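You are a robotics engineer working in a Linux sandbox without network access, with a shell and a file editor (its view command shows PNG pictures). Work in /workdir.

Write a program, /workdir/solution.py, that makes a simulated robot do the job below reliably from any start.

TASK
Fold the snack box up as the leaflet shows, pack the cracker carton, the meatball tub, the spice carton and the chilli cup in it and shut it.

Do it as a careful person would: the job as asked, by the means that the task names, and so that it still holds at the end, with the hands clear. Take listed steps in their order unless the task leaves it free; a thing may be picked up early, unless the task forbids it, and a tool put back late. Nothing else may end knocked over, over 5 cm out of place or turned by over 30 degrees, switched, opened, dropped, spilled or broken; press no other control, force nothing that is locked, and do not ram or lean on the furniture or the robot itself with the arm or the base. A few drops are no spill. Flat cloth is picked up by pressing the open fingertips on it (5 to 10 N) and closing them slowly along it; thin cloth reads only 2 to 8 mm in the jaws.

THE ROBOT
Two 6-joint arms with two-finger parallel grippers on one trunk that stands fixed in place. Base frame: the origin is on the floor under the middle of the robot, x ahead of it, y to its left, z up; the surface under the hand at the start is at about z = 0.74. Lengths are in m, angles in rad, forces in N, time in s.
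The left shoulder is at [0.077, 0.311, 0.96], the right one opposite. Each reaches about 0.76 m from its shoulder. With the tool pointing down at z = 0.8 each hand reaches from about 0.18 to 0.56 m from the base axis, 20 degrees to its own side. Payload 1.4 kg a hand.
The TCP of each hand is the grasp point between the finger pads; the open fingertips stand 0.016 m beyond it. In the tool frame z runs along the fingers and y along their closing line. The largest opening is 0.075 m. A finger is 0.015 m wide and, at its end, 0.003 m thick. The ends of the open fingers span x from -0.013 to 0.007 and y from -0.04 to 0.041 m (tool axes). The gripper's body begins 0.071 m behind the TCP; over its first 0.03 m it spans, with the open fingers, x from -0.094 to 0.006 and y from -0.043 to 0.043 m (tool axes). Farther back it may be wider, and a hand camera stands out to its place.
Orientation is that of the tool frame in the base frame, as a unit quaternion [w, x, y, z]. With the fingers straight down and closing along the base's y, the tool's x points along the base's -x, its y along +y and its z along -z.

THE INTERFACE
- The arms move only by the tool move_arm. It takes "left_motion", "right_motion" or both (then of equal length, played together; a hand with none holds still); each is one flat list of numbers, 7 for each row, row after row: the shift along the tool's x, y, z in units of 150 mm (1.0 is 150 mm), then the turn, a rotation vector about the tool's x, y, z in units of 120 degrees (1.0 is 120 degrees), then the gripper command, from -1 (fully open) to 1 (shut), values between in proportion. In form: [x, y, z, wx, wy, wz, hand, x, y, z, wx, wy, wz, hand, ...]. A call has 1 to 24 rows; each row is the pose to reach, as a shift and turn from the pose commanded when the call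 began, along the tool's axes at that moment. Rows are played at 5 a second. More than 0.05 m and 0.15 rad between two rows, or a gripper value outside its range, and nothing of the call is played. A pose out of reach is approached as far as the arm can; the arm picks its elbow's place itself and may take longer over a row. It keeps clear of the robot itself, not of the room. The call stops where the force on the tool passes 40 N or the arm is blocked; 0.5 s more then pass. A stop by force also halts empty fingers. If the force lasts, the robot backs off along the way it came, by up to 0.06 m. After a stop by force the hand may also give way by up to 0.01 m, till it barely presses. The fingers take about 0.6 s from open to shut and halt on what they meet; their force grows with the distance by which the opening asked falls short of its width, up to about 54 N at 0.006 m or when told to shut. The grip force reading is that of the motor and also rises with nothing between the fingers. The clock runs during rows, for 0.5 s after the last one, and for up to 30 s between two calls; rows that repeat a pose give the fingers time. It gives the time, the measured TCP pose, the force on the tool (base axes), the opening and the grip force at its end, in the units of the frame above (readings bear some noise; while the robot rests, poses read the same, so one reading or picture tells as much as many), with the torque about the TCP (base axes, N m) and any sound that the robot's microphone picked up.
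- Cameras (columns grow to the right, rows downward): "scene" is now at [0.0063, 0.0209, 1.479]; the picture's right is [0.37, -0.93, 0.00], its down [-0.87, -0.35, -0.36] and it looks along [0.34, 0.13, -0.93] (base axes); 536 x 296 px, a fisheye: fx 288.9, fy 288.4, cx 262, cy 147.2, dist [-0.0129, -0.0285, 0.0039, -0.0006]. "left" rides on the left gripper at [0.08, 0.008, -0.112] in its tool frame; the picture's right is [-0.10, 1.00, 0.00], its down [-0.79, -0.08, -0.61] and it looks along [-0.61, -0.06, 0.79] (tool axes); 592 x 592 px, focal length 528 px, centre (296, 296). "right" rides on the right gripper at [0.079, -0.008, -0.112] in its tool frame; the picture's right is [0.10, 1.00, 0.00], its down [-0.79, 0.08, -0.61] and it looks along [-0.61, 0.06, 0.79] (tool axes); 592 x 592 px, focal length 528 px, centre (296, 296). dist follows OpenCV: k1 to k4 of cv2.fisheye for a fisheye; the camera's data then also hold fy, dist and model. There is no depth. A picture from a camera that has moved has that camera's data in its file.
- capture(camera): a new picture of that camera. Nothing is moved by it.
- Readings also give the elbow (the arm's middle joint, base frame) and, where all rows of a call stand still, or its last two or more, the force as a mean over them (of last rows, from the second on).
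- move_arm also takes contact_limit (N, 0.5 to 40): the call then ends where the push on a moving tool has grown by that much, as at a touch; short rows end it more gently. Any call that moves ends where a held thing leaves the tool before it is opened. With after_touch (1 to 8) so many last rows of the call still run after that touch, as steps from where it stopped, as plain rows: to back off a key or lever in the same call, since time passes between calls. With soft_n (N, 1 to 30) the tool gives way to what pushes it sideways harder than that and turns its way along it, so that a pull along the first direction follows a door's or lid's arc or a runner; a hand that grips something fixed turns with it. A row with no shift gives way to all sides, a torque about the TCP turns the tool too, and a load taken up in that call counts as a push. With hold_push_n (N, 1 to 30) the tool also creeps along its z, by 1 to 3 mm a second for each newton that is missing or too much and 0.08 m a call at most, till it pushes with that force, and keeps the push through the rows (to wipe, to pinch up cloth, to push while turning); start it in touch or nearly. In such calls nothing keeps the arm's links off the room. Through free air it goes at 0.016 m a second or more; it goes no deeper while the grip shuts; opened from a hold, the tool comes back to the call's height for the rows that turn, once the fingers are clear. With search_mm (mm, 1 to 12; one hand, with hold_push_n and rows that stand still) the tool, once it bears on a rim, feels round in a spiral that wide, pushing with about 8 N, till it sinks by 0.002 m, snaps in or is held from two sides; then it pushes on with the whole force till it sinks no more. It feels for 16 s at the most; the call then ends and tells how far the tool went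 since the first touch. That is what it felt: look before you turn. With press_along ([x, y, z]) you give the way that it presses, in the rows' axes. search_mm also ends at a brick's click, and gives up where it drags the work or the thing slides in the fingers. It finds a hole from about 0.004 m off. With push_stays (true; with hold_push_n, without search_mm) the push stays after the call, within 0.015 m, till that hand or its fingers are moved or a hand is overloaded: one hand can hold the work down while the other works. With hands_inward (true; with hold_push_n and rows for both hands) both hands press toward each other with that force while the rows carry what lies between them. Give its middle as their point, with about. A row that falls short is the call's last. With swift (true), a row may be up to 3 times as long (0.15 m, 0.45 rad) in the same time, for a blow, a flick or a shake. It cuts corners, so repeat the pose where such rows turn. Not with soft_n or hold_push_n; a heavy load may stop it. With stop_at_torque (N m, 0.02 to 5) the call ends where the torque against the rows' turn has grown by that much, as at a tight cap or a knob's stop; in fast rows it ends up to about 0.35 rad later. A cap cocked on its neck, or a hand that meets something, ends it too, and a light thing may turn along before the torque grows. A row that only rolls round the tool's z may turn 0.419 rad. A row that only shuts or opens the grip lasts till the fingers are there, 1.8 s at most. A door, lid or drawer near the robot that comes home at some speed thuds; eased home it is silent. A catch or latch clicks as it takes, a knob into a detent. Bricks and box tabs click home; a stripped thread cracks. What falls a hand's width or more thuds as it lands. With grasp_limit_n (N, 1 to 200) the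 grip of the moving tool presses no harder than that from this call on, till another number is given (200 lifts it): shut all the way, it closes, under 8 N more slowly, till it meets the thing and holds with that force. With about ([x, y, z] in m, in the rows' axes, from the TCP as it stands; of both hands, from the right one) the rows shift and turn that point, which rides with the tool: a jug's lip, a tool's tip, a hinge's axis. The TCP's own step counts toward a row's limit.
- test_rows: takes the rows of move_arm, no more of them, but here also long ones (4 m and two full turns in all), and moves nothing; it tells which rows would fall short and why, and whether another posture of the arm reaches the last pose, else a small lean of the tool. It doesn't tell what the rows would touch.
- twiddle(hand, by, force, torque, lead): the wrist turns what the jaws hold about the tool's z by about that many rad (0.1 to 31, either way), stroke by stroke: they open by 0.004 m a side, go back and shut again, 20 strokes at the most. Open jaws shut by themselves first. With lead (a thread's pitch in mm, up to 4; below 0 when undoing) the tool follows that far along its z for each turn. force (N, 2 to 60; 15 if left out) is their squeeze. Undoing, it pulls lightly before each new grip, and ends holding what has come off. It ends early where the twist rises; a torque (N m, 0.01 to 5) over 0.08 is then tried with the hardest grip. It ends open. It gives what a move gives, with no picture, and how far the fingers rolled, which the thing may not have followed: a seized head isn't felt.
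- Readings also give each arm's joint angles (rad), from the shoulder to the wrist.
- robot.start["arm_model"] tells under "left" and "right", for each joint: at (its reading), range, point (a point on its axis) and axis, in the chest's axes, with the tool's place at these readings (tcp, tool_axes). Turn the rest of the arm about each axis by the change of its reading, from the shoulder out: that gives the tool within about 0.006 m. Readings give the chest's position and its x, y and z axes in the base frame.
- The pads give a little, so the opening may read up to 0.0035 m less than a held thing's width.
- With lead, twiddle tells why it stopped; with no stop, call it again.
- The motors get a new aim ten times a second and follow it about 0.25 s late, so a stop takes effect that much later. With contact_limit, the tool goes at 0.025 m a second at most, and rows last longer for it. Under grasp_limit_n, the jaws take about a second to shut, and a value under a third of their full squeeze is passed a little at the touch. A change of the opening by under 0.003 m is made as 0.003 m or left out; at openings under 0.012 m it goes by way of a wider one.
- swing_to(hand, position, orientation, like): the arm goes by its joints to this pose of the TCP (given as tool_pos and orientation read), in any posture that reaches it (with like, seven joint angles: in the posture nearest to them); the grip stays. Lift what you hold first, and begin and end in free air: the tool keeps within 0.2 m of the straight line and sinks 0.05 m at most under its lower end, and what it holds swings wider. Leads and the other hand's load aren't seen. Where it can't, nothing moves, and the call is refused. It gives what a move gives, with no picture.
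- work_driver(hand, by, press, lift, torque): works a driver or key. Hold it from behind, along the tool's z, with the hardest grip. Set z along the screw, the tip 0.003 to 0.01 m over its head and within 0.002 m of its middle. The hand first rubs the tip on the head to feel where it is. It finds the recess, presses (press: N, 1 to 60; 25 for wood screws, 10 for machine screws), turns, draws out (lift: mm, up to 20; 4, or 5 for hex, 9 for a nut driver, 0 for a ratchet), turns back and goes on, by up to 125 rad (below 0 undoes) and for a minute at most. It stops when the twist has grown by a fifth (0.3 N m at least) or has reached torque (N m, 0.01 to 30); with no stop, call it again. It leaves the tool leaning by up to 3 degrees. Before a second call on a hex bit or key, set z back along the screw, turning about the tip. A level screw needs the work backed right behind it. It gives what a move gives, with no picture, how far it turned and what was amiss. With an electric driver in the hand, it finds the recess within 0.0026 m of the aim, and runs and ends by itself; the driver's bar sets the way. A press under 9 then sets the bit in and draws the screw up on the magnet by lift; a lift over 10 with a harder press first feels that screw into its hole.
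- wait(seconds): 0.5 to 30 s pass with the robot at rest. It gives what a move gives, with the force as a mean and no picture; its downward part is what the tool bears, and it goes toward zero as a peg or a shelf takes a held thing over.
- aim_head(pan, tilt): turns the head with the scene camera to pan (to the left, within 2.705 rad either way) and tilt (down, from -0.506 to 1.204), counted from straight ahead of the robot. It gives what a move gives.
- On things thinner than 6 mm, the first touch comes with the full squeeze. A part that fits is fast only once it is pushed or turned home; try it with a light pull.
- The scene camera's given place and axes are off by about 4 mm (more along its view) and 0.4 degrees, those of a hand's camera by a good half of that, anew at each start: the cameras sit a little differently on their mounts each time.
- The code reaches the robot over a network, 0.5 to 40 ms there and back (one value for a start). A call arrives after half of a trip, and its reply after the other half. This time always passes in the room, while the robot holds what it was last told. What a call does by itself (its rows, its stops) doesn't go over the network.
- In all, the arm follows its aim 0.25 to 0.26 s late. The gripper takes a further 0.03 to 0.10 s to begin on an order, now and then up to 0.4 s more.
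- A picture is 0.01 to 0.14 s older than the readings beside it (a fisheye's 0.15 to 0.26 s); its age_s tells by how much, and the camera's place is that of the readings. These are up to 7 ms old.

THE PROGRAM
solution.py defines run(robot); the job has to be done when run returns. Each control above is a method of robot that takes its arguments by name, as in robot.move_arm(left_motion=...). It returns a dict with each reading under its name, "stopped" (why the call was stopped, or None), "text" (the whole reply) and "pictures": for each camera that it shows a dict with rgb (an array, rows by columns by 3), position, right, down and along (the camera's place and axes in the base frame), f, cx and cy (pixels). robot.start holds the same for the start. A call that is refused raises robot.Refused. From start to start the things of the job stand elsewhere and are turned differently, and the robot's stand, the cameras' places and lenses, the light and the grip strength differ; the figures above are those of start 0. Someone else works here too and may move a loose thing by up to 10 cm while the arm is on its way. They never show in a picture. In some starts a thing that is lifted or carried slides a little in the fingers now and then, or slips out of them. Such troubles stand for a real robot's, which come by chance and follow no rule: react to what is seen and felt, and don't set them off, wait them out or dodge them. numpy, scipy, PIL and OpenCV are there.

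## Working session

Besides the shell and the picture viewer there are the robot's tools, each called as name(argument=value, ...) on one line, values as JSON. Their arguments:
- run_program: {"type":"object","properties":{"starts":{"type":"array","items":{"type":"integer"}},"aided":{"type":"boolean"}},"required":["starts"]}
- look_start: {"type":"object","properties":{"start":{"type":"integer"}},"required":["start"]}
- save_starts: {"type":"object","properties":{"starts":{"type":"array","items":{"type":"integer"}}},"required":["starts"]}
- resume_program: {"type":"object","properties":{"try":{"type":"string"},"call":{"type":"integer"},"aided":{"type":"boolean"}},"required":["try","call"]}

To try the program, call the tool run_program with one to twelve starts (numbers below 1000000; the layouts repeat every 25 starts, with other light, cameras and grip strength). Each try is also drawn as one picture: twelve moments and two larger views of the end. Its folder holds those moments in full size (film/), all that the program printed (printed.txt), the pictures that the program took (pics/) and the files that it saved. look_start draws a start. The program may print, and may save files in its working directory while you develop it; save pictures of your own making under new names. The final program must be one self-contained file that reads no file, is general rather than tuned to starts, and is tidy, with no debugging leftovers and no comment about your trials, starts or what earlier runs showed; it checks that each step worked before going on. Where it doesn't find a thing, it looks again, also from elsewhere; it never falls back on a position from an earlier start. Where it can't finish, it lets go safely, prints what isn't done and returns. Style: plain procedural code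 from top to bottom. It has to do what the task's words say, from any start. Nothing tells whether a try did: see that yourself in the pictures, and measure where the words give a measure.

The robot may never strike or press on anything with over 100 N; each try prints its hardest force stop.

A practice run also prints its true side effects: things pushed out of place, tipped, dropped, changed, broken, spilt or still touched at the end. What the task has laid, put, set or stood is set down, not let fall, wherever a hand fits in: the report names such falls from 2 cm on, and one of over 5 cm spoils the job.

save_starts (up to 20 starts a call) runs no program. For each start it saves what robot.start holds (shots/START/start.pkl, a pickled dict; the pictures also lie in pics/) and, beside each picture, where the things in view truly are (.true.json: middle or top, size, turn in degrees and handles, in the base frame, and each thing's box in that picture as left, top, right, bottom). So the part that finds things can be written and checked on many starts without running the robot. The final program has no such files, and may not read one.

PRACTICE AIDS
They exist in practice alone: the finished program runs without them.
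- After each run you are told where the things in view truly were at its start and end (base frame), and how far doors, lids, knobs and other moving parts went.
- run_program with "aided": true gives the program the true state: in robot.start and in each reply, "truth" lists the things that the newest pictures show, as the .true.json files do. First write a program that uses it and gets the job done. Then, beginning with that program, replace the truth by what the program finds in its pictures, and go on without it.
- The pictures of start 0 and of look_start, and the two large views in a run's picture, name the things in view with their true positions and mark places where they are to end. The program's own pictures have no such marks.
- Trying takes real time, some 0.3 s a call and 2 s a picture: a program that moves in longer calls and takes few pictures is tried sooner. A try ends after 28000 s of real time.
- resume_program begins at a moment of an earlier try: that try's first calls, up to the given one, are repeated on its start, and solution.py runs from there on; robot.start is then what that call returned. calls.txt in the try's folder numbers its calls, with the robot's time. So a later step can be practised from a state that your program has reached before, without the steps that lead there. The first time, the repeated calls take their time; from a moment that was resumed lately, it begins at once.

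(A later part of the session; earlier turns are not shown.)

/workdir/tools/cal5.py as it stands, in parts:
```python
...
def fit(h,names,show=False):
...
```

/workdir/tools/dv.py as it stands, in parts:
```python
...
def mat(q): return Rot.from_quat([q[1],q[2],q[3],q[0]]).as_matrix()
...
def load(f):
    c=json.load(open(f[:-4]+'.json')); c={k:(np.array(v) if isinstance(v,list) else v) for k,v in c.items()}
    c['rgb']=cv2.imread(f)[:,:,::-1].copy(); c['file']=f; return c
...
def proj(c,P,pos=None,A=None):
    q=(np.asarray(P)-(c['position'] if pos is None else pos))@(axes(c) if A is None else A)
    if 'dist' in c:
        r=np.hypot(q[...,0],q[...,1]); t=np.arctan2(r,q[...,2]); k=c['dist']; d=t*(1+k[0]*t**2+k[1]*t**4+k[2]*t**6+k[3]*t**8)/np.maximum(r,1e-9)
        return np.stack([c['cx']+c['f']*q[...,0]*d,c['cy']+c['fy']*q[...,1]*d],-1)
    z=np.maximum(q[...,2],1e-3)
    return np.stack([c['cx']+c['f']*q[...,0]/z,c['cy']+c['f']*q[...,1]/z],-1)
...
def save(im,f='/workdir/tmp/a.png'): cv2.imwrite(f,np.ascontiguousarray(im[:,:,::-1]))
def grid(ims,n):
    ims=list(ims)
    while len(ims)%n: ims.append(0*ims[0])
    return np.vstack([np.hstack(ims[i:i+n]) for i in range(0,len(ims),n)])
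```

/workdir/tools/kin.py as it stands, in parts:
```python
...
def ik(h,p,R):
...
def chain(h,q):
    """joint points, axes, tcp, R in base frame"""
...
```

```bash
cd /workdir; cat > tools/cal7.py <<'E'
from cal5 import *
for h in('right','left'):
    for v in sorted(V,key=lambda v:v['q'][0]):
        if v['h']!=h or v['good']<.95 or len(v['m'][0])<120: continue
        q=v['q'];P,AX,tcp,R,F=chain(h,q);c=v['c']['position'];e=v['y']
        et=e[:3]+np.cross(e[3:],tcp-c); Z=Rz(np.degrees(q[0])*(1 if h=='right' else -1))
        f=lambda a,k=1:' '.join('%5.1f'%(x*k) for x in a)
        print(h[0],'q',' '.join('%5.2f'%a for a in q),'| dT',f(et,1000),'| dTarm',f(Z.T@et,1000),'| rot arm',f(Z.T@e[3:],57.3),'| tool',f(R.T@e[3:],57.3))
E
python3 tools/cal7.py
```

```text
r q -0.62  0.22  2.25  0.66  1.24  0.95 | dT   5.7   3.9  -4.7 | dTarm   2.4   6.5  -4.7 | rot arm  -0.4   4.1  -1.0 | tool   3.1   1.7   2.3
r q -0.59  0.24  2.20  0.79  1.47  1.44 | dT   4.4   8.2  -4.0 | dTarm  -0.9   9.2  -4.0 | rot arm   1.1   3.7  -0.7 | tool   3.5   1.6   1.0
r q -0.45  0.23  2.32  0.83  1.11  0.60 | dT   4.9   4.0   3.2 | dTarm   2.7   5.7   3.2 | rot arm   1.0   3.1  -1.2 | tool   0.3   2.7   2.2
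r q -0.40  0.31  2.07  1.03  1.62  0.65 | dT   2.0   4.9   6.0 | dTarm  -0.1   5.3   6.0 | rot arm   0.4   3.6  -1.1 | tool   1.7   3.2   0.8
r q -0.40  0.77  1.44  1.41  1.58  1.33 | dT  -0.6  -9.9   5.6 | dTarm   3.2  -9.3   5.6 | rot arm  -2.4   2.2  -1.1 | tool   2.6  -1.1   2.0
r q -0.37  0.43  1.94  1.03  1.77  0.04 | dT   3.9   2.1   4.1 | dTarm   2.9   3.4   4.1 | rot arm  -0.5   3.5  -1.2 | tool   0.3   3.7   0.6
r q -0.29  0.63  1.62  0.80  1.44  1.59 | dT   2.0  -1.9  -8.8 | dTarm   2.5  -1.2  -8.8 | rot arm   0.7   3.1  -1.3 | tool   3.0   0.5   1.7
r q -0.26  0.64  1.55  0.92  1.59  0.57 | dT   1.7   4.2  -1.8 | dTarm   0.5   4.4  -1.8 | rot arm   1.0   3.2  -0.9 | tool   0.9   3.3   0.9
r q -0.26  0.49  1.87  1.03  1.68  1.59 | dT   4.4   6.9  -1.4 | dTarm   2.5   7.8  -1.4 | rot arm   1.4   2.8  -0.7 | tool   2.8   1.4   0.0
r q -0.23  0.64  1.68  0.94  1.26  1.05 | dT   5.4   2.1   2.2 | dTarm   4.8   3.3   2.2 | rot arm   1.2   3.0  -1.3 | tool   1.5   2.5   2.1
r q -0.15  0.67  1.78  1.23  1.53 -0.33 | dT   2.9   3.9   5.0 | dTarm   2.3   4.3   5.0 | rot arm  -0.3   3.8  -1.2 | tool  -1.6   3.5   1.4
r q -0.13  0.70  1.59  1.39  1.61 -0.73 | dT   0.7   3.2   3.4 | dTarm   0.3   3.3   3.4 | rot arm   0.4   3.4  -1.3 | tool  -3.0   1.8   0.8
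r q -0.07  0.69  1.49  1.07  1.66 -1.10 | dT  -2.1  -1.4  -5.0 | dTarm  -2.0  -1.6  -5.0 | rot arm   0.3   3.4  -1.2 | tool  -3.4   1.2   0.8
r q  0.23  0.75  1.46  1.16  2.07 -1.20 | dT  -0.7  -6.0  -2.3 | dTarm  -2.0  -5.7  -2.3 | rot arm  -0.2   3.5  -0.8 | tool  -3.3   1.3  -1.0
r q  0.24  0.70  1.70  1.21  1.97 -0.93 | dT   0.5  -2.0   1.0 | dTarm  -0.0  -2.1   1.0 | rot arm   0.7   3.1  -0.9 | tool  -3.1   1.0  -0.8
r q  0.25  0.88  1.54  1.37  2.00 -0.20 | dT   3.5  -6.5  -0.4 | dTarm   1.7  -7.2  -0.4 | rot arm   0.5   2.9  -1.4 | tool  -1.8   2.7  -0.4
r q  0.30  0.66  1.64  0.65  1.20  1.55 | dT   4.8   1.4   4.7 | dTarm   5.0  -0.1   4.7 | rot arm   2.8   2.6  -0.9 | tool   1.8   2.6   2.3
r q  0.31  0.67  1.87  1.13  1.97  0.26 | dT  -0.2 -10.4   1.2 | dTarm  -3.4  -9.9   1.2 | rot arm  -0.7   3.4  -0.9 | tool   1.1   3.4  -0.3
r q  0.33  0.33  2.30  0.62  2.01 -0.71 | dT  -0.4  -8.8   0.5 | dTarm  -3.3  -8.2   0.5 | rot arm  -0.2   3.7  -0.6 | tool  -2.2   2.9  -1.0
r q  0.43  0.75  1.39  1.09  1.61 -0.69 | dT   1.2  -8.8  -3.6 | dTarm  -2.6  -8.5  -3.6 | rot arm   0.1   3.5  -0.9 | tool  -2.3   2.6   0.8
r q  0.47  0.23  2.24  0.48  1.42 -1.75 | dT   3.9  -7.8  -7.4 | dTarm  -0.1  -8.7  -7.4 | rot arm   0.7   3.0  -0.8 | tool  -2.6  -1.0   1.4
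r q  0.49  0.42  2.23  0.67  2.24 -1.31 | dT   7.1 -16.0   2.3 | dTarm  -1.3 -17.4   2.3 | rot arm  -1.5   3.1  -0.6 | tool  -2.6   2.1  -1.2
r q  0.55  0.51  1.90  0.40  1.65 -1.37 | dT   1.1 -13.9 -15.4 | dTarm  -6.4 -12.4 -15.4 | rot arm  -0.1   3.8  -0.6 | tool  -3.7   1.0   0.2
r q  0.58  0.79  1.34  1.15  1.76 -0.47 | dT   8.7  -6.1  -2.4 | dTarm   3.9  -9.9  -2.4 | rot arm   1.3   2.7  -1.5 | tool  -2.6   1.9   0.7
r q  0.60  0.40  2.04  0.34  1.87 -0.93 | dT   0.6  -8.1  -8.5 | dTarm  -4.1  -7.1  -8.5 | rot arm   0.8   3.8  -0.5 | tool  -3.4   1.8  -0.4
r q  0.63  0.38  1.98  0.84  1.57  0.42 | dT   5.4 -13.6  -5.6 | dTarm  -3.7 -14.2  -5.6 | rot arm  -0.2   3.5  -1.2 | tool   1.5   3.1   1.2
r q  0.66  0.56  1.78  1.07  1.41  0.07 | dT   5.1 -12.9  -1.2 | dTarm  -3.8 -13.3  -1.2 | rot arm  -0.1   3.4  -1.1 | tool   0.1   3.1   1.7
r q  0.77  0.33  2.10  0.48  1.79 -1.57 | dT   3.8 -14.2 -11.5 | dTarm  -7.2 -12.8 -11.5 | rot arm   0.5   3.5  -1.0 | tool  -3.7  -0.3   0.3
r q  0.78  0.32  2.14  0.66  1.73 -1.60 | dT  -0.5  -7.7  -8.4 | dTarm  -5.8  -5.1  -8.4 | rot arm   1.7   3.4  -0.6 | tool  -3.5  -1.7   0.1
r q  0.84  0.70  1.61  1.20  1.61  0.98 | dT   6.4 -15.6  -5.4 | dTarm  -7.4 -15.2  -5.4 | rot arm   0.3   3.5  -1.1 | tool   2.5   2.5   0.8
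r q  0.86  0.57  1.71  1.13  1.65  0.76 | dT   7.0 -10.8  -0.7 | dTarm  -3.6 -12.4  -0.7 | rot arm   0.3   3.5  -1.1 | tool   2.0   3.0   0.6
r q  0.88  0.34  2.09  0.79  1.72  0.06 | dT   3.0  -8.9   1.9 | dTarm  -4.9  -8.0   1.9 | rot arm   0.9   3.6  -0.9 | tool  -0.7   3.7   0.3
r q  0.97  0.41  1.93  0.91  1.67  0.84 | dT   2.7  -5.6   8.2 | dTarm  -3.1  -5.4   8.2 | rot arm   2.9   2.4  -0.7 | tool  -0.2   3.8   0.2
r q  1.04  0.38  2.21  0.49  2.20 -0.64 | dT   1.4   0.5  -7.3 | dTarm   1.1  -0.9  -7.3 | rot arm   2.9   1.4  -0.7 | tool  -3.3  -0.4  -0.2
r q  1.16  0.51  1.99  0.64  2.37 -1.18 | dT  10.2 -12.8 -11.4 | dTarm  -7.7 -14.5 -11.4 | rot arm   1.2   3.5  -0.7 | tool  -3.2  -0.0  -2.0
l q  0.57  0.79  1.46  0.58  1.08  1.53 | dT   3.3  11.3  -1.6 | dTarm  -3.3  11.3  -1.6 | rot arm  -1.9   3.2   0.4 | tool  -2.3   1.8  -2.4
l q  0.58  0.85  1.41  0.51  0.94  1.77 | dT   3.1  11.4 -13.3 | dTarm  -3.5  11.2 -13.3 | rot arm  -0.6   3.9   0.7 | tool  -2.7  -0.2  -3.0
l q  0.60  0.72  1.66  0.76  0.81  1.14 | dT   4.3   8.6  -4.4 | dTarm  -1.3   9.6  -4.4 | rot arm  -1.1   3.4   1.4 | tool  -0.9   1.6  -3.4
l q  0.63  1.31  0.36  1.39  1.21  1.35 | dT   1.8   9.4  -3.5 | dTarm  -4.0   8.7  -3.5 | rot arm  -2.4   3.0   0.3 | tool  -2.1   2.9  -1.5
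l q  0.69  1.05  0.98  1.28  1.05  1.14 | dT   2.6   9.7  -1.0 | dTarm  -4.2   9.2  -1.0 | rot arm  -2.0   3.2   1.3 | tool  -1.2   2.9  -2.4
l q  0.71  1.04  0.91  1.39  1.13  0.72 | dT   6.1   6.1   2.9 | dTarm   0.6   8.7   2.9 | rot arm  -2.1   2.7   1.5 | tool   0.4   3.0  -2.2
l q  0.73  0.93  1.07  0.89  1.64 -1.58 | dT   2.0   8.7 -14.9 | dTarm  -4.3   7.8 -14.9 | rot arm  -2.0   3.4   0.3 | tool   3.4  -1.9  -0.6
l q  0.81  0.38  2.17  0.08  1.41 -1.94 | dT  -3.8   4.0   2.8 | dTarm  -5.5   0.0   2.8 | rot arm  -3.0   2.4   1.1 | tool   1.1  -2.7  -2.8
l q  0.81  1.04  0.85  1.34  1.26  1.91 | dT   1.1  10.7   4.4 | dTarm  -6.9   8.2   4.4 | rot arm  -2.6   2.5   1.3 | tool  -2.8   1.9  -1.7
l q  0.84  1.05  0.82  1.26  1.57  1.12 | dT   1.6  12.8  -7.6 | dTarm  -8.4   9.7  -7.6 | rot arm  -1.9   3.1   1.4 | tool  -2.0   3.1  -1.4
l q  0.88  0.63  1.56  0.93  1.53 -0.27 | dT   0.8   8.3  -4.8 | dTarm  -5.9   5.9  -4.8 | rot arm  -2.2   3.1   1.3 | tool   2.9   2.4  -1.5
l q  0.89  0.61  1.71  0.62  1.12  1.74 | dT   4.5  11.5  -4.5 | dTarm  -6.1  10.7  -4.5 | rot arm  -2.0   3.3   0.5 | tool  -2.8   1.4  -2.2
l q  0.90  0.39  2.13  0.13  1.56 -1.48 | dT  -1.9   7.1  -8.6 | dTarm  -6.7   2.9  -8.6 | rot arm  -2.8   2.9  -0.4 | tool   3.1  -2.4  -1.0
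l q  0.91  0.80  1.31  1.01  1.60 -1.23 | dT   1.7  10.3  -7.7 | dTarm  -7.1   7.7  -7.7 | rot arm  -2.5   3.0   1.5 | tool   3.7  -1.3  -1.4
l q  0.92  0.55  1.81  0.46  1.28  1.76 | dT   9.0   6.6   6.0 | dTarm   0.2  11.1   6.0 | rot arm  -3.0   2.2   1.4 | tool  -1.9   2.1  -2.7
l q  0.92  1.04  0.93  1.34  1.40  0.81 | dT   6.1   5.2   4.8 | dTarm  -0.4   8.0   4.8 | rot arm  -2.4   2.3   2.0 | tool   0.4   3.3  -1.9
l q  0.93  0.95  1.16  0.79  1.94 -1.15 | dT   2.7  13.0 -19.2 | dTarm  -8.9  10.0 -19.2 | rot arm  -2.3   3.2   0.8 | tool   4.0  -0.4  -0.1
l q  0.94  0.71  1.49  0.97  1.58 -1.06 | dT  -1.1  10.4  -6.9 | dTarm  -9.0   5.3  -6.9 | rot arm  -2.6   3.3   1.2 | tool   4.1  -0.7  -1.1
l q  0.94  0.87  1.13  1.15  1.74 -1.74 | dT   1.0   7.9  -1.7 | dTarm  -5.8   5.4  -1.7 | rot arm  -3.1   2.4   0.7 | tool   1.9  -3.5  -0.2
l q  0.95  0.63  1.59  0.80  1.63 -1.91 | dT  -1.5   8.3  -5.6 | dTarm  -7.6   3.6  -5.6 | rot arm  -2.9   2.8   1.2 | tool   1.8  -3.5  -1.3
l q  0.97  0.67  1.54  0.94  1.56  0.48 | dT  -0.3   7.9  -3.3 | dTarm  -6.7   4.2  -3.3 | rot arm  -2.8   2.9  -0.4 | tool   1.2   3.8   0.4
l q  0.97  1.16  0.77  1.10  2.20 -0.49 | dT   2.2   9.5  -5.4 | dTarm  -6.6   7.2  -5.4 | rot arm  -3.0   2.0   1.4 | tool   3.7   1.0  -0.2
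l q  1.02  0.89  1.18  1.15  1.63 -0.86 | dT  -0.1   7.9  -3.0 | dTarm  -6.8   4.1  -3.0 | rot arm  -2.9   2.7   1.2 | tool   4.0  -0.5  -0.8
l q  1.03  1.00  0.93  1.29  1.61  1.80 | dT   4.9   9.0   2.3 | dTarm  -5.2   8.9   2.3 | rot arm  -2.8   2.3   1.7 | tool  -2.9   2.3  -1.4
l q  1.04  0.70  1.47  0.91  1.76 -1.53 | dT  -0.2   9.8  -7.6 | dTarm  -8.5   4.8  -7.6 | rot arm  -3.0   2.8   0.9 | tool   3.1  -2.9  -0.5
l q  1.04  0.88  1.14  1.26  1.63  0.42 | dT   4.3   6.7   1.8 | dTarm  -3.6   7.0   1.8 | rot arm  -2.1   2.7   1.8 | tool   1.0   3.4  -1.3
l q  1.06  1.16  0.97  0.90  2.36 -1.69 | dT   2.2  16.4 -18.8 | dTarm -13.2  10.0 -18.8 | rot arm  -2.2   3.0   1.7 | tool   3.2  -2.4   0.8
l q  1.07  0.73  1.42  1.03  1.87 -0.53 | dT   3.5  10.6  -5.4 | dTarm  -7.6   8.1  -5.4 | rot arm  -2.7   3.0   1.3 | tool   4.0   1.3  -0.2
l q  1.08  1.06  0.85  1.39  1.96 -1.04 | dT   4.8   9.5  -5.4 | dTarm  -6.1   8.7  -5.4 | rot arm  -3.0   2.2   0.8 | tool   3.4  -1.6   0.6
l q  1.12  0.89  1.22  0.98  1.87 -0.72 | dT   1.7   8.7  -6.1 | dTarm  -7.1   5.3  -6.1 | rot arm  -2.9   2.6   1.4 | tool   4.1   0.3  -0.7
l q  1.21  0.88  1.36  0.86  2.22 -1.20 | dT   6.9  10.8  -7.4 | dTarm  -7.7  10.3  -7.4 | rot arm  -3.4   2.0   0.7 | tool   3.2  -2.4   0.6
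l q  1.28  1.18  0.75  1.41  2.16 -1.35 | dT   5.2  10.3  -7.5 | dTarm  -8.3   8.0  -7.5 | rot arm  -3.1   1.8   1.9 | tool   2.9  -2.9  -0.1
```

```bash
cd /workdir; cat > tools/ov.py <<'E'
from cal5 import *
ims=[]
for k in sys.argv[1:]:
    v=[v for v in V if v['f'].split('/')[-1].startswith(k)][0]; c=load(v['f']); im=c['rgb'].copy()
    for u in proj(c,v['m'][0],v['p'],v['A']): cv2.circle(im,(int(u[0]*16-8),int(u[1]*16-8)),20,(0,0,255),-1,shift=4)
    cv2.putText(im,k+' %.2f'%c.get('age_s',0),(5,20),0,.7,(255,0,0),2); ims.append(im)
save(grid(ims,3))
E
python3 tools/ov.py 156 139 068 146 064 061; cat runs/025_start4/pics/156_right.json; sed -n 150,158p runs/025_start4/calls.txt
```

```text
{"position": [0.3367, 0.0271, 0.9393], "right": [0.6766, 0.6563, -0.3339], "down": [0.7342, -0.5662, 0.3747], "along": [0.0568, -0.4987, -0.865], "f": 528.4, "cx": 296.0, "cy": 296.0, "age_s": 0.043}150 107.0 s swing_to
151 108.1 s wait
152 108.1 s capture
153 109.0 s swing_to
154 110.0 s wait
155 110.1 s capture
156 111.0 s swing_to
157 112.0 s wait
158 112.0 s capture
```

View /workdir/tmp/a.png

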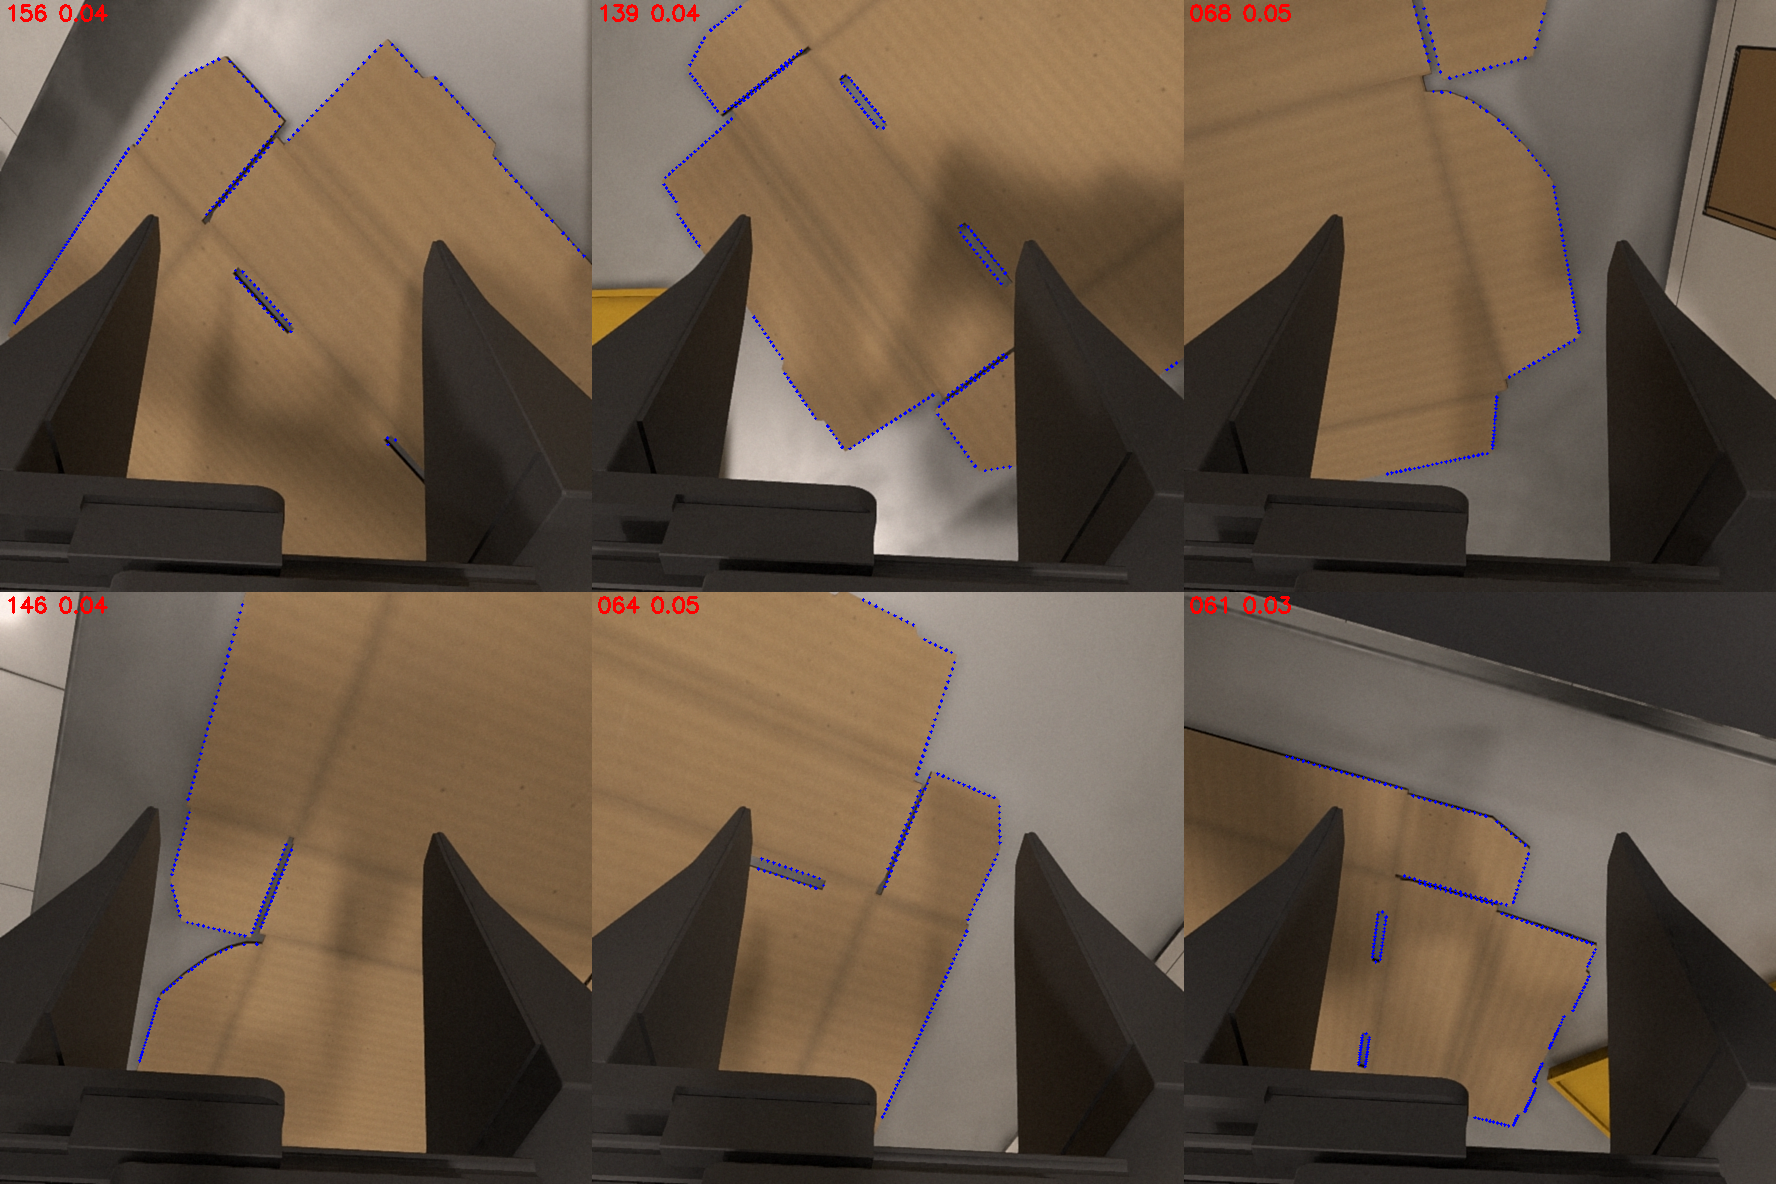

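```bash
cd /workdir; cat > tools/t.py <<'E'
from cal5 import *
for v in V:
    q=v['q'];P,AX,tcp,R,F=chain(v['h'],q);s=1 if v['h']=='left' else -1
    d=R.T@(v['c']['position']-tcp)
    print(v['f'][-20:],v['e']['n'],(d*1000).round(0),(np.array(v['e'][v['h']+'_joint angles'])[[0,1,3,4,5,6]]-q).round(2))
E
python3 tools/t.py | awk 'NR%4==0 || /156_|139_|068_/' ; grep -n "views.pkl" tools/*.py | cut -c1-200
```

```text
4/pics/020_right.png 15 [  43.    3. -126.] [-0.  0.  0. -0.  0. -0.]
4/pics/034_right.png 27 [  43.   45. -125.] [ 0. -0.  0. -0.  0. -0.]
4/pics/047_right.png 39 [ 106.  -27. -103.] [-0. -0.  0. -0. -0. -0.]
4/pics/061_right.png 51 [127. -50. -95.] [ 0. -0.  0. -0. -0.  0.]
4/pics/068_right.png 57 [-164.  -14. -190.] [-0. -0.  0. -0. -0.  0.]
4/pics/075_right.png 63 [ -19.   35. -127.] [ 0.  0. -0. -0.  0.  0.]
4/pics/088_right.png 75 [  48.   10. -119.] [-0.  0.  0. -0. -0.  0.]
4/pics/102_right.png 87 [ 217.  -44. -117.] [-0. -0.  0. -0.  0. -0.]
4/pics/115_right.png 99 [ -63.  -50. -146.] [-0. -0.  0. -0.  0.  0.]
4/pics/129_right.png 111 [153.  27. -74.] [ 0. -0.  0. -0.  0. -0.]
4/pics/139_right.png 120 [ -81.  -10. -274.] [ 0.  0. -0.  0.  0. -0.]
4/pics/142_right.png 123 [ 88. 106. -77.] [-0.  0. -0.  0. -0.  0.]
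4/pics/156_right.png 135 [ 407. -119.   -4.] [ 0.  0. -0.  0. -0. -0.]
t4/pics/174_left.png 151 [ 117.   63. -106.] [ 0.  0. -0.  0.  0.  0.]
t4/pics/187_left.png 163 [ 106.   28. -123.] [ 0. -0.  0. -0.  0.  0.]
t4/pics/200_left.png 175 [ 96. 105. -51.] [ 0.  0.  0. -0. -0. -0.]
t4/pics/214_left.png 187 [132.  27. -76.] [-0. -0.  0. -0. -0. -0.]
t4/pics/227_left.png 199 [  24.   59. -157.] [-0. -0.  0. -0.  0. -0.]
t4/pics/240_left.png 211 [ -20.  -51. -151.] [ 0.  0. -0.  0.  0.  0.]
t4/pics/253_left.png 223 [182. 144. -73.] [ 0. -0.  0. -0.  0.  0.]
t4/pics/266_left.png 235 [-64. 159. -92.] [ 0. -0.  0. -0. -0. -0.]
tools/ba.py:3:V=pickle.load(open('tmp/views.pkl','rb')); o=np.array([0.3916,-0.1868,0.74]);B=Rz(0.2)
tools/cal3.py:21:pickle.dump(out,open('tmp/views.pkl','wb'))
```

```bash
cd /workdir; cat tools/cal3.py; ls runs/025_start4/pics | head -12; cat > tools/fixv.py <<'E'
from dv import *
V=pickle.load(open('tmp/views2.pkl','rb')); L=pickle.load(open('runs/025_start4/log.pkl','rb'))
for v in V:
    h=v['h']; s=1 if h=='left' else -1
    c=[e for e in L if h+'_tool_pos' in e]
    d=[np.linalg.norm(np.array(e[h+'_tool_pos'])+mat(e[h+'_orientation'])@[0.08,0.008*s,-0.112]-v['c']['position']) for e in c]
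    e=c[int(np.argmin(d))]; print(v['e']['n'],e['n'],round(min(d)*1000,1),end=' | ')
    v['e']=e; v['tcp']=np.array(e[h+'_tool_pos']); v['R']=mat(e[h+'_orientation']); v['q']=ik(h,v['tcp'],v['R'])
pickle.dump(V,open('tmp/views2.pkl','wb'))
E
python3 tools/fixv.py; echo; python3 tools/cal5.py
```

```text
from edgefit import *
sys.path.insert(0,'/workdir/exp')
CAL=pickle.load(open('tmp/cal4.pkl','rb')); o=np.array([0.3916,-0.1868,0.74]);B=Rz(0.2)
run='025_start4';L=pickle.load(open(f'runs/{run}/log.pkl','rb')); out=[]
for h in ('right','left'):
    fs=sorted(glob.glob(f'runs/{run}/pics/*_{h}.png'))[1:]
    es=[L[i-1] for i,e in enumerate(L) if e['kind']=='cap' and h in e['cams']]; x=CAL[h]
    for f,e in zip(fs,es):
        c=load(f);R=mat(e[h+'_orientation']); tcp=np.array(e[h+'_tool_pos']); q=ik(h,tcp,R); P,AX,_,_,_=chain(h,q)
        dq=x[:6]+gravity(h,q)*x[6:12]*0.01; p0=c['position']+R@x[12:15];A0=ex(R@x[15:18])@axes(c)
        for i in range(5,-1,-1): E=ex(AX[i]*dq[i]); p0=P[i]+E@(p0-P[i]); A0=E@A0
        p0=p0+x[18:21]; piv=p0+A0@np.array([0,0,.2]); y=np.zeros(6)
        def Pz(y): E=ex(y[3:]); return piv+E@(p0-piv)+y[:3],E@A0
        for rng,sc in ((24,5),(14,3),(8,1),(4,.5)):
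            m=measure(c,o,B,*Pz(y),rng)
            def r2(y): return np.r_[rho(((proj(c,m[0],*Pz(y))-m[1])*m[2]).sum(1),sc),y[:3]/.01,y[3:]/.04]
            y=least_squares(r2,y,x_scale=.01).x
        p,A=Pz(y); r=((proj(c,m[0],p,A)-m[1])*m[2]).sum(1); k=abs(r)<1.5
        out.append(dict(h=h,f=f,c={a:b for a,b in c.items() if a!='rgb'},q=q,R=R,tcp=tcp,p=p,A=A,m=[a[k] for a in m],good=k.mean(),e=e))
        print(f[-13:-10],len(r),'%.2f %.2f'%(k.mean(),r[k].std()),end=' | ')
pickle.dump(out,open('tmp/views.pkl','wb'))
004_scene.json
004_scene.png
007_right.json
007_right.png
010_right.json
010_right.png
014_right.json
014_right.png
017_right.json
017_right.png
020_right.json
020_right.png
6 9 1.7 | 9 12 1.4 | 12 15 1.1 | 15 18 1.6 | 18 21 1.3 | 21 24 1.0 | 24 26 1.4 | 27 30 1.1 | 30 32 0.7 | 33 35 1.5 | 36 38 1.2 | 39 41 1.5 | 42 44 1.6 | 45 48 1.4 | 48 51 1.5 | 51 53 1.5 | 54 57 0.7 | 57 60 0.6 | 60 62 0.5 | 63 65 0.4 | 66 69 0.4 | 69 72 0.9 | 72 74 1.0 | 75 78 1.1 | 78 81 1.2 | 81 83 1.2 | 84 87 1.2 | 87 90 1.4 | 90 93 1.6 | 93 95 1.2 | 96 99 1.2 | 99 102 1.3 | 102 105 1.3 | 105 108 1.1 | 108 110 0.9 | 111 114 0.9 | 114 116 1.2 | 117 119 1.4 | 120 123 0.9 | 123 126 1.2 | 126 129 0.9 | 129 132 1.1 | 132 135 0.9 | 135 137 1.2 | 142 145 1.4 | 145 148 1.4 | 148 150 1.3 | 151 154 1.2 | 154 157 1.4 | 157 159 1.0 | 160 163 1.3 | 163 166 1.5 | 166 169 1.5 | 169 172 1.4 | 172 175 1.7 | 175 178 1.8 | 178 181 1.8 | 181 183 1.3 | 184 187 2.0 | 187 189 0.8 | 190 192 1.9 | 193 195 1.4 | 196 199 2.0 | 199 202 2.0 | 202 205 1.8 | 205 208 2.1 | 208 210 2.0 | 211 214 1.6 | 214 217 2.0 | 217 220 1.9 | 220 223 1.8 | 223 226 2.1 | 226 229 2.1 | 229 232 2.1 | 232 234 1.4 | 235 238 1.2 | 238 241 1.3 | 241 244 1.6 | 
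r 44 off ct cr | chi 7.59 tcp mm [6.5 7.5 2.4] deg [0.48 0.41 0.25]
r 44 off bt ct cr | chi 1.31 tcp mm [0.9 1.  0.8] deg [0.26 0.39 0.16]
r 44 off flex ct cr | chi 6.20 tcp mm [4.9 7.7 1.2] deg [0.59 0.58 0.26]
r 44 off flex bt ct cr | chi 1.10 tcp mm [0.7 0.9 0.7] deg [0.19 0.3  0.17]
r 44 off flex lash ct cr | chi 6.23 tcp mm [5.  7.7 1.2] deg [0.64 0.61 0.25]
r 44 off flex lash bt ct cr | chi 1.13 tcp mm [0.7 0.8 0.6] deg [0.2  0.34 0.17]
r 44 off flex scale ct cr | chi 4.42 tcp mm [2.3 3.2 1.2] deg [0.55 0.64 0.71]
r 44 off flex sin ct cr | chi 4.13 tcp mm [2.4 3.  0.9] deg [0.56 0.55 0.74]
r 44 off flex sin sin2 ct cr | chi 4.18 tcp mm [2.1 3.1 1.1] deg [0.53 0.61 0.89]
r 44 off flex br bt ct cr | chi 0.96 tcp mm [0.6 0.7 0.5] deg [0.18 0.15 0.16]
r 44 off flex twist ct cr | chi 5.51 tcp mm [4.9 6.8 1.2] deg [0.53 0.55 0.3 ]
r 44 off flex twist bt br ln ct cr | chi 0.92 tcp mm [0.5 0.7 0.4] deg [0.2  0.14 0.16]
r 44 off flex lash sin sin2 twist bt br ln ct cr | chi 0.75 tcp mm [0.6 0.6 0.5] deg [0.19 0.11 0.1 ]
l 34 off ct cr | chi 2.21 tcp mm [1.3 1.5 1. ] deg [0.53 0.29 0.2 ]
l 34 off bt ct cr | chi 1.52 tcp mm [0.8 1.  0.6] deg [0.36 0.15 0.19]
l 34 off flex ct cr | chi 1.88 tcp mm [1.  1.4 0.8] deg [0.47 0.22 0.19]
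l 34 off flex bt ct cr | chi 1.48 tcp mm [0.9 0.9 0.7] deg [0.41 0.2  0.19]
l 34 off flex lash ct cr | chi 1.81 tcp mm [1.  1.3 0.8] deg [0.45 0.19 0.18]
l 34 off flex lash bt ct cr | chi 1.41 tcp mm [0.9 0.8 0.6] deg [0.36 0.18 0.16]
l 34 off flex scale ct cr | chi 1.68 tcp mm [0.9 1.  0.6] deg [0.38 0.19 0.21]
l 34 off flex sin ct cr | chi 1.52 tcp mm [0.8 0.8 0.6] deg [0.34 0.18 0.2 ]
l 34 off flex sin sin2 ct cr | chi 1.43 tcp mm [0.8 0.8 0.5] deg [0.31 0.19 0.21]
l 34 off flex br bt ct cr | chi 1.35 tcp mm [1.  1.  0.5] deg [0.23 0.11 0.17]
l 34 off flex twist ct cr | chi 1.70 tcp mm [0.8 0.9 0.7] deg [0.31 0.16 0.17]
l 34 off flex twist bt br ln ct cr | chi 1.35 tcp mm [0.9 0.9 0.4] deg [0.18 0.12 0.16]
l 34 off flex lash sin sin2 twist bt br ln ct cr | chi 1.12 tcp mm [1.  0.7 0.4] deg [0.14 0.11 0.13]
```

```bash
cd /workdir; cat > tools/t.py <<'E'
from cal5 import *
for h in('right','left'):
  for n in ('off bt','off flex bt','off flex bt br','off flex lash bt br','off flex lash scale bt br','off flex lash sin bt br'): fit(h,n.split()+['ct','cr'],True)
E
python3 tools/t.py
```

```text
r 44 off bt ct cr | chi 1.31 tcp mm [0.9 1.  0.8] deg [0.26 0.39 0.16]
     off [-0.1  -0.16  0.4   1.83 -0.47  0.36]
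     bt [ 1.67 -0.27 -0.59]
     ct [-0.44  0.01 -0.17]
     cr [-0.46  0.37  0.15]
r 44 off flex bt ct cr | chi 1.10 tcp mm [0.7 0.9 0.7] deg [0.19 0.3  0.17]
     off [-0.11 -0.32  0.19  1.71 -0.46  0.37]
     flex [ 0.02  0.11  0.31  0.86 -0.83]
     bt [ 1.67 -0.24 -0.29]
     ct [-0.57  0.09  0.61]
     cr [-0.22  0.9   0.11]
r 44 off flex bt br ct cr | chi 0.96 tcp mm [0.6 0.7 0.5] deg [0.18 0.15 0.16]
     off [-0.1   0.21 -0.12  1.7  -0.52  0.35]
     flex [-0.    0.15  0.35  1.11 -0.03]
     bt [ 1.52 -0.23 -0.19]
     br [-0.08 -0.43 -0.07]
     ct [-0.45  0.11  0.9 ]
     cr [-0.11  0.55  0.08]
r 44 off flex lash bt br ct cr | chi 0.97 tcp mm [0.5 0.7 0.5] deg [0.17 0.14 0.16]
     off [-0.1   0.16 -0.08  1.74 -0.53  0.35]
     flex [-0.    0.13  0.21  0.86 -0.04]
     lash [ 0.05 -0.03  0.15  0.09  0.01]
     bt [ 1.52 -0.22 -0.23]
     br [-0.08 -0.42 -0.07]
     ct [-0.44  0.1   0.88]
     cr [-0.11  0.54  0.09]
r 44 off flex lash scale bt br ct cr | chi 0.93 tcp mm [0.6 0.7 0.5] deg [0.15 0.14 0.15]
     off [-0.11  0.39 -0.09  1.75 -0.51  0.35]
     flex [-0.06  0.19 -0.11 -0.04 -0.03]
     lash [ 0.13 -0.03  0.16  0.1   0.1 ]
     scale [ 0.08  0.31 -0.18 -0.47 -0.47 -0.02]
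     bt [ 1.58 -0.21 -0.21]
     br [-0.08 -0.37 -0.07]
     ct [-0.5   0.12  0.96]
     cr [-0.04  0.55  0.09]
r 44 off flex lash sin bt br ct cr | chi 0.86 tcp mm [0.5 0.7 0.5] deg [0.17 0.12 0.15]
     off [-0.05  0.29 -0.02  2.16 -0.42  0.34]
     flex [-0.04  0.16 -0.09  0.22 -0.02]
     lash [ 0.1  -0.01  0.16  0.07  0.11]
     sin [ 0.06 -0.14  0.13 -0.19 -0.    0.2  -0.83 -0.03 -0.16  0.44 -0.03 -0.01]
     bt [ 1.58 -0.2  -0.23]
     br [-0.08 -0.37 -0.04]
     ct [-0.51  0.11  0.97]
     cr [-0.03  0.57  0.09]
l 34 off bt ct cr | chi 1.52 tcp mm [0.8 1.  0.6] deg [0.36 0.15 0.19]
     off [-0.68  0.44 -0.06  1.32 -1.58  0.07]
     bt [ 0.65  0.07 -0.16]
     ct [-0.4   0.15 -0.51]
     cr [-0.23 -0.96 -0.02]
l 34 off flex bt ct cr | chi 1.48 tcp mm [0.9 0.9 0.7] deg [0.41 0.2  0.19]
     off [-0.58  0.55 -0.4   1.3  -1.6   0.16]
     flex [-0.    0.03  0.5   0.48 -1.62]
     bt [ 0.68  0.3  -0.02]
     ct [-0.5   0.15 -0.02]
     cr [-0.2  -0.45 -0.05]
l 34 off flex bt br ct cr | chi 1.35 tcp mm [1.  1.  0.5] deg [0.23 0.11 0.17]
     off [-0.37  0.32 -0.51  1.4  -1.8   0.22]
     flex [ 0.02  0.05  0.59  0.42 -0.82]
     bt [ 0.75  0.28 -0.15]
     br [ 0.32 -0.39  0.25]
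     ct [-0.37  0.23 -0.19]
     cr [-0.04 -0.68 -0.04]
l 34 off flex lash bt br ct cr | chi 1.25 tcp mm [0.9 0.9 0.4] deg [0.19 0.12 0.15]
     off [-0.35  0.53 -0.55  1.34 -1.78  0.26]
     flex [ 0.01  0.05  0.51  0.4  -0.03]
     lash [ 0.18 -0.18  0.17  0.04 -0.33]
     bt [ 0.75  0.36 -0.02]
     br [ 0.28 -0.39  0.23]
     ct [-0.4   0.22 -0.16]
     cr [-0.05 -0.56 -0.03]
l 34 off flex lash scale bt br ct cr | chi 1.22 tcp mm [0.8 0.9 0.5] deg [0.19 0.13 0.15]
     off [-0.35  0.69 -0.25  0.92 -1.79  0.29]
     flex [-0.01  0.01  1.    1.25 -0.02]
     lash [ 0.23 -0.08  0.16  0.02 -0.18]
     scale [ 0.06 -0.06 -0.02  0.46  0.36  0.02]
     bt [0.79 0.37 0.25]
     br [ 0.34 -0.36  0.23]
     ct [-0.38  0.23 -0.09]
     cr [-0.   -0.43 -0.03]
l 34 off flex lash sin bt br ct cr | chi 1.20 tcp mm [0.9 0.9 0.4] deg [0.16 0.13 0.15]
     off [-0.08  0.32 -0.02  0.1  -1.73  0.27]
     flex [ 0.04 -0.    1.02  0.88 -0.  ]
     lash [ 0.11 -0.01  0.01  0.01 -0.13]
     sin [-0.37 -0.41  0.31  0.63 -0.73 -0.36  1.54  0.68 -0.11 -0.08  0.03  0.06]
     bt [0.75 0.43 0.29]
     br [ 0.12 -0.57  0.05]
     ct [-0.42  0.27  0.06]
     cr [ 0.09 -0.44 -0.05]
```

```bash
cd /workdir
cat > tools/t.py <<'E'
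from dv import *
for s in range(25):
    st=pickle.load(open(f'shots/{s}/start.pkl','rb')); T={}
    for f in glob.glob(f'shots/{s}/**/*.true.json',recursive=True):
        j=json.load(open(f)); 
        for t in (j if isinstance(j,list) else j.get('things',[])): T[t['name']]=t
    b=T.get('snack box');g=T.get('goods board');l=[t for n,t in T.items() if 'leaf' in n]
    print(s,st['chest position'],b and (b['centre'],b['yaw']),g and (g['centre'][:2],g['yaw']),l and (l[0]['centre'][:2],l[0]['yaw']))
    if s==4:
        for n in('snack box','snack box lid','snack box inner wall','cracker carton'): print(T.get(n))
        print(list(T))
E
python3 tools/t.py; cat tools/guard.py tools/dry.py tools/lg.sh tools/pics.py; ls tmp
```

```text
0 [0.0001, 0.0001, 0.9599] ([0.38, -0.217, 0.742], 157.0) ([0.437, 0.133], 27.0) []
1 [0.0001, 0.0001, 0.9601] ([0.396, -0.327, 0.741], -175.0) ([0.494, 0.11], 101.0) []
2 [-0.0002, -0.0001, 0.96] ([0.458, -0.087, 0.741], -168.0) ([0.497, 0.321], -153.0) []
3 [0.0001, -0.0001, 0.9602] ([0.348, -0.163, 0.741], -177.0) ([0.486, 0.178], -99.0) []
4 [0.0001, -0.0, 0.9599] ([0.392, -0.187, 0.741], -180.0) ([0.426, 0.173], 144.0) []
{'name': 'snack box', 'centre': [0.392, -0.187, 0.741], 'size': [0.183, 0.163, 0.003], 'yaw': -180.0, 'tilt': 0, 'foot_top_z': [0.74, 0.743]}
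None
{'name': 'snack box inner wall', 'centre': [0.391, -0.025, 0.741], 'handles': [[0.391, -0.009, 0.741]], 'moves': 'turns', 'axis': [1.0, 0.0, 0.0], 'pivot': [0.391, -0.049, 0.741], 'now': -0.0, 'shut_open': [90.0, 0.0], 'box': [0, 113, 61, 285]}
{'name': 'cracker carton', 'centre': [0.344, 0.103, 0.761], 'size': [0.066, 0.044, 0.024], 'yaw': 144.0, 'tilt': 0, 'foot_top_z': [0.749, 0.773], 'box': [84, 20, 208, 171]}
['snack box', 'cracker carton', 'snack box inside', 'meatball tub', 'spice carton', 'chilli cup', 'snack box right front ear', 'snack box right side', 'goods board', 'snack box front wall', 'snack box wall top', 'snack box inner wall', 'snack box right back ear', 'snack box back wall', 'snack box left front ear', 'snack box left side']
5 [0.0001, 0.0, 0.96] ([0.527, -0.183, 0.741], 151.0) None []
6 [-0.0, -0.0, 0.9601] ([0.338, -0.075, 0.741], -160.0) ([0.447, 0.265], 5.0) []
7 [0.0, 0.0, 0.96] ([0.42, -0.213, 0.741], -171.0) ([0.538, 0.188], 98.0) []
8 [0.0001, 0.0001, 0.9598] ([0.458, -0.253, 0.741], -170.0) ([0.529, 0.123], 70.0) []
9 [-0.0001, 0.0001, 0.9602] ([0.341, -0.143, 0.741], -165.0) ([0.464, 0.249], 178.0) []
10 [-0.0001, -0.0, 0.9599] ([0.435, -0.17, 0.741], 175.0) None []
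11 [0.0001, -0.0, 0.96] ([0.398, -0.169, 0.741], 176.0) ([0.483, 0.171], -114.0) []
12 [0.0, 0.0, 0.9601] ([0.384, -0.107, 0.741], 177.0) None []
13 [0.0001, -0.0002, 0.96] ([0.393, -0.144, 0.741], -154.0) None []
14 [0.0001, 0.0001, 0.9599] ([0.461, -0.065, 0.742], -166.0) ([0.482, 0.217], 76.0) []
15 [0.0, 0.0001, 0.9599] ([0.413, -0.307, 0.741], 157.0) None []
16 [0.0002, 0.0, 0.9601] ([0.37, -0.137, 0.741], 173.0) ([0.449, 0.182], -83.0) []
17 [-0.0, -0.0002, 0.96] ([0.393, -0.135, 0.741], 160.0) ([0.467, 0.209], 150.0) []
18 [0.0001, 0.0, 0.96] ([0.496, -0.228, 0.741], 167.0) None []
19 [0.0001, 0.0, 0.9601] ([0.282, -0.237, 0.741], 164.0) None ([0.668, -0.288], -81.0)
20 [-0.0, -0.0, 0.9599] ([0.371, -0.254, 0.741], -177.0) None []
21 [-0.0001, 0.0, 0.9599] ([0.438, -0.221, 0.741], 169.0) None []
22 [0.0, -0.0001, 0.9599] ([0.485, -0.117, 0.741], 167.0) None []
23 [-0.0, -0.0, 0.9599] ([0.412, -0.288, 0.741], 179.0) ([0.468, 0.081], 2.0) []
24 [-0.0, 0.0, 0.9601] ([0.42, -0.139, 0.741], -168.0) ([0.43, 0.192], 93.0) []
import numpy as np,pickle
from kin import *
X=pickle.load(open('/workdir/tmp/guard.pkl','rb'))
LK=np.array([2]*9+[1,1,1,0]);FS=np.array([1,-1,1,-1]+[0]*9)
def segd(a,b,c,d):
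    u=b-a;v=d-c;r=a-c;A=(u*u).sum(-1)+1e-12;E=(v*v).sum(-1)+1e-12;B=(u*v).sum(-1);C=(u*r).sum(-1);F=(v*r).sum(-1)
    s=np.clip((B*F-C*E)/np.maximum(A*E-B*B,1e-14),0,1);t=np.clip((B*s+F)/E,0,1);s=np.clip((B*t-C)/A,0,1)
    return np.linalg.norm(r+u*s[...,None]-v*t[...,None],axis=-1)
def caps(h,p,R,g):
    q=ik(h,p,R); P,A,p2,R2,F=chain(h,q); M=np.diag([1,1 if h=='left' else -1,1.])
    T=np.array([np.c_[F[2][0]@M,F[2][1]+F[2][0]@PT[3]],np.c_[F[3][0]@M,F[3][1]+F[3][0]@PT[4]],np.c_[R@M,p]])[LK]
    E=X[:,:6].reshape(-1,2,3)/1000+np.array([0,1,0])*FS[:,None,None]*g/2
    return (np.einsum('kij,kej->kei',T[...,:3],E)+T[:,None,:,3])*1000
def armgap(L,R):
    a=caps('left',*L)[:,None];b=caps('right',*R)[None]
    return (segd(a[...,0,:],a[...,1,:],b[...,0,:],b[...,1,:])-X[:,6][:,None]-X[:,6][None]).min()
def bodygap(h,p,R,g):
    E=caps(h,p,R,g)[:-1];t=np.linspace(0,1,8)[:,None];P=E[:,None,0]*(1-t)+E[:,None,1]*t
    d=np.stack([P[...,0]-161,abs(P[...,1])-467,np.maximum(798-P[...,2],P[...,2]-859)],-1)
    a=np.linalg.norm(np.maximum(d,0),axis=-1)+np.minimum(d.max(-1),0)
    b=np.maximum(np.hypot(P[...,0]-67,abs(P[...,1])-300)-53,np.maximum(P[...,2]-978,880-P[...,2]))
    return (np.minimum(a,b)-X[:-1,6][:,None]).min()
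"""kinematic dry run of solution.py: dry.py run call"""
import sys,os,re,runpy,pickle,traceback
sys.path[:0]=['/workdir/tools','/workdir/exp']
import lib
from lib import *
from guard import armgap,bodygap
src=open('/workdir/solution.py').read(); m=re.search(r"begin\(robot,\('(\w+)',(\d+)\)",src)
e=[x for x in pickle.load(open(f'/workdir/runs/{m[1]}/log.pkl','rb')) if x['n']==int(m[2])][0]
class R:
    class Refused(Exception): pass
    def __init__(s): s.c=dict(e['cmd']); s.n=e['n']; s.start=s.rep(); s.n-=1
    def rep(s):
        r=dict(stopped=None,text='',truth=list(e['alltruth'].values()),pictures={},time_s=0); s.n+=1
        for h,(p,M,g) in s.c.items(): r.update({h+'_tool_pos':p,h+'_orientation':quat(M),h+'_gripper_width':max(g,0),h+'_grasp_force':0,h+'_wrist_force':[0,0,0]})
        return r
    def check(s,hs):
        for h in hs:
            q=ik(h,*s.c[h][:2])
            if q is None or margin(h,*s.c[h][:2])<0: return f'{h} unreachable {s.c[h][0]} q={q}'
            if bodygap(h,*s.c[h])<4: return f'{h} body {bodygap(h,*s.c[h]):.0f}'
        if armgap(s.c['left'],s.c['right'])<4: return f"arms {armgap(s.c['left'],s.c['right']):.0f}"
    def warn(s,w):
        if w: print('call',s.n+1,'line',[f.lineno for f in traceback.extract_stack() if f.filename.endswith('solution.py')],w,file=sys.stderr)
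    def move_arm(s,**k):
        hs=[h for h in s.c if h+'_motion' in k]; c0=dict(s.c); W=[]
        for i in range(len(k[hs[0]+'_motion'])//7):
            for h in hs:
                r=np.array(k[h+'_motion'][7*i:7*i+7]); p,M,_=c0[h]; new=(p+M@r[:3]*0.15,M@ex(r[3:6]*np.radians(120)),(1-r[6])*0.0375)
                w=rv(s.c[h][1].T@new[1]); f=3 if k.get('swift') else 1
                if np.linalg.norm(new[0]-s.c[h][0])>0.05*f or np.linalg.norm(w)>(0.419 if np.linalg.norm(w[:2])<1e-4 else 0.15*f): W.append(f'row {i} too long')
                s.c[h]=new
            try: w=s.check(hs)
            except TypeError: w='other unreachable'
            if w: W.append(f'row {i} {w}')
        s.warn(W and (W[0]+' .. '+W[-1] if len(W)>1 else W[0])); return s.rep()
    def swing_to(s,hand,position,orientation,**k):
        s.c[hand]=(np.array(position),mat(orientation),s.c[hand][2]); s.warn(s.check([hand])); return s.rep()
    def __getattr__(s,a): return lambda **k: s.rep()
os.makedirs('/workdir/tmp/dry',exist_ok=True); os.chdir('/workdir/tmp/dry')
runpy.run_path('/workdir/solution.py')['run'](R())
#!/bin/bash
cat $(/workdir/tools/last.sh)/log.txt | sed 's/ [A-Za-z]*=-\?0\b//g; s/  */ /g' | cut -c1-${1:-220}
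import sys,glob,cv2,numpy as np,subprocess
from dv import grid
a=sys.argv[1:]
run=subprocess.check_output('/workdir/tools/last.sh').decode().strip()
if a and 'start' in a[0]: run=glob.glob('/workdir/runs/'+a.pop(0)+'*')[0]
sz=int(a[0]) if a else 450
fs=sorted(glob.glob(run+'/pics/*.png')); fs=[f for f in fs if not f.split('/')[-1].startswith('000')]
if len(a)>1: fs=eval('fs['+a[1]+']') if ':' in a[1] else [fs[int(i)] for i in a[1].split(',')]
ims=[]
for f in fs:
    im=cv2.imread(f)
    if 'scene' in f: im=im[28:268,148:388]
    else: im=im[::-1,::-1]
    im=cv2.resize(im,(sz,sz),interpolation=cv2.INTER_CUBIC if im.shape[0]<sz else cv2.INTER_AREA); im=(255*(im/255.)**0.75).astype(np.uint8)
    cv2.putText(im,f.split('/')[-1][:-4],(3,14),0,0.5,(0,255,255),1); ims.append(im)
cv2.imwrite('/workdir/tmp/a.png',grid(ims,min(len(ims),max(1,1600//sz))))
a.png
cal.pkl
cal4.pkl
dry
guard.pkl
lay0.png
lay1.png
views.pkl
views2.pkl
```

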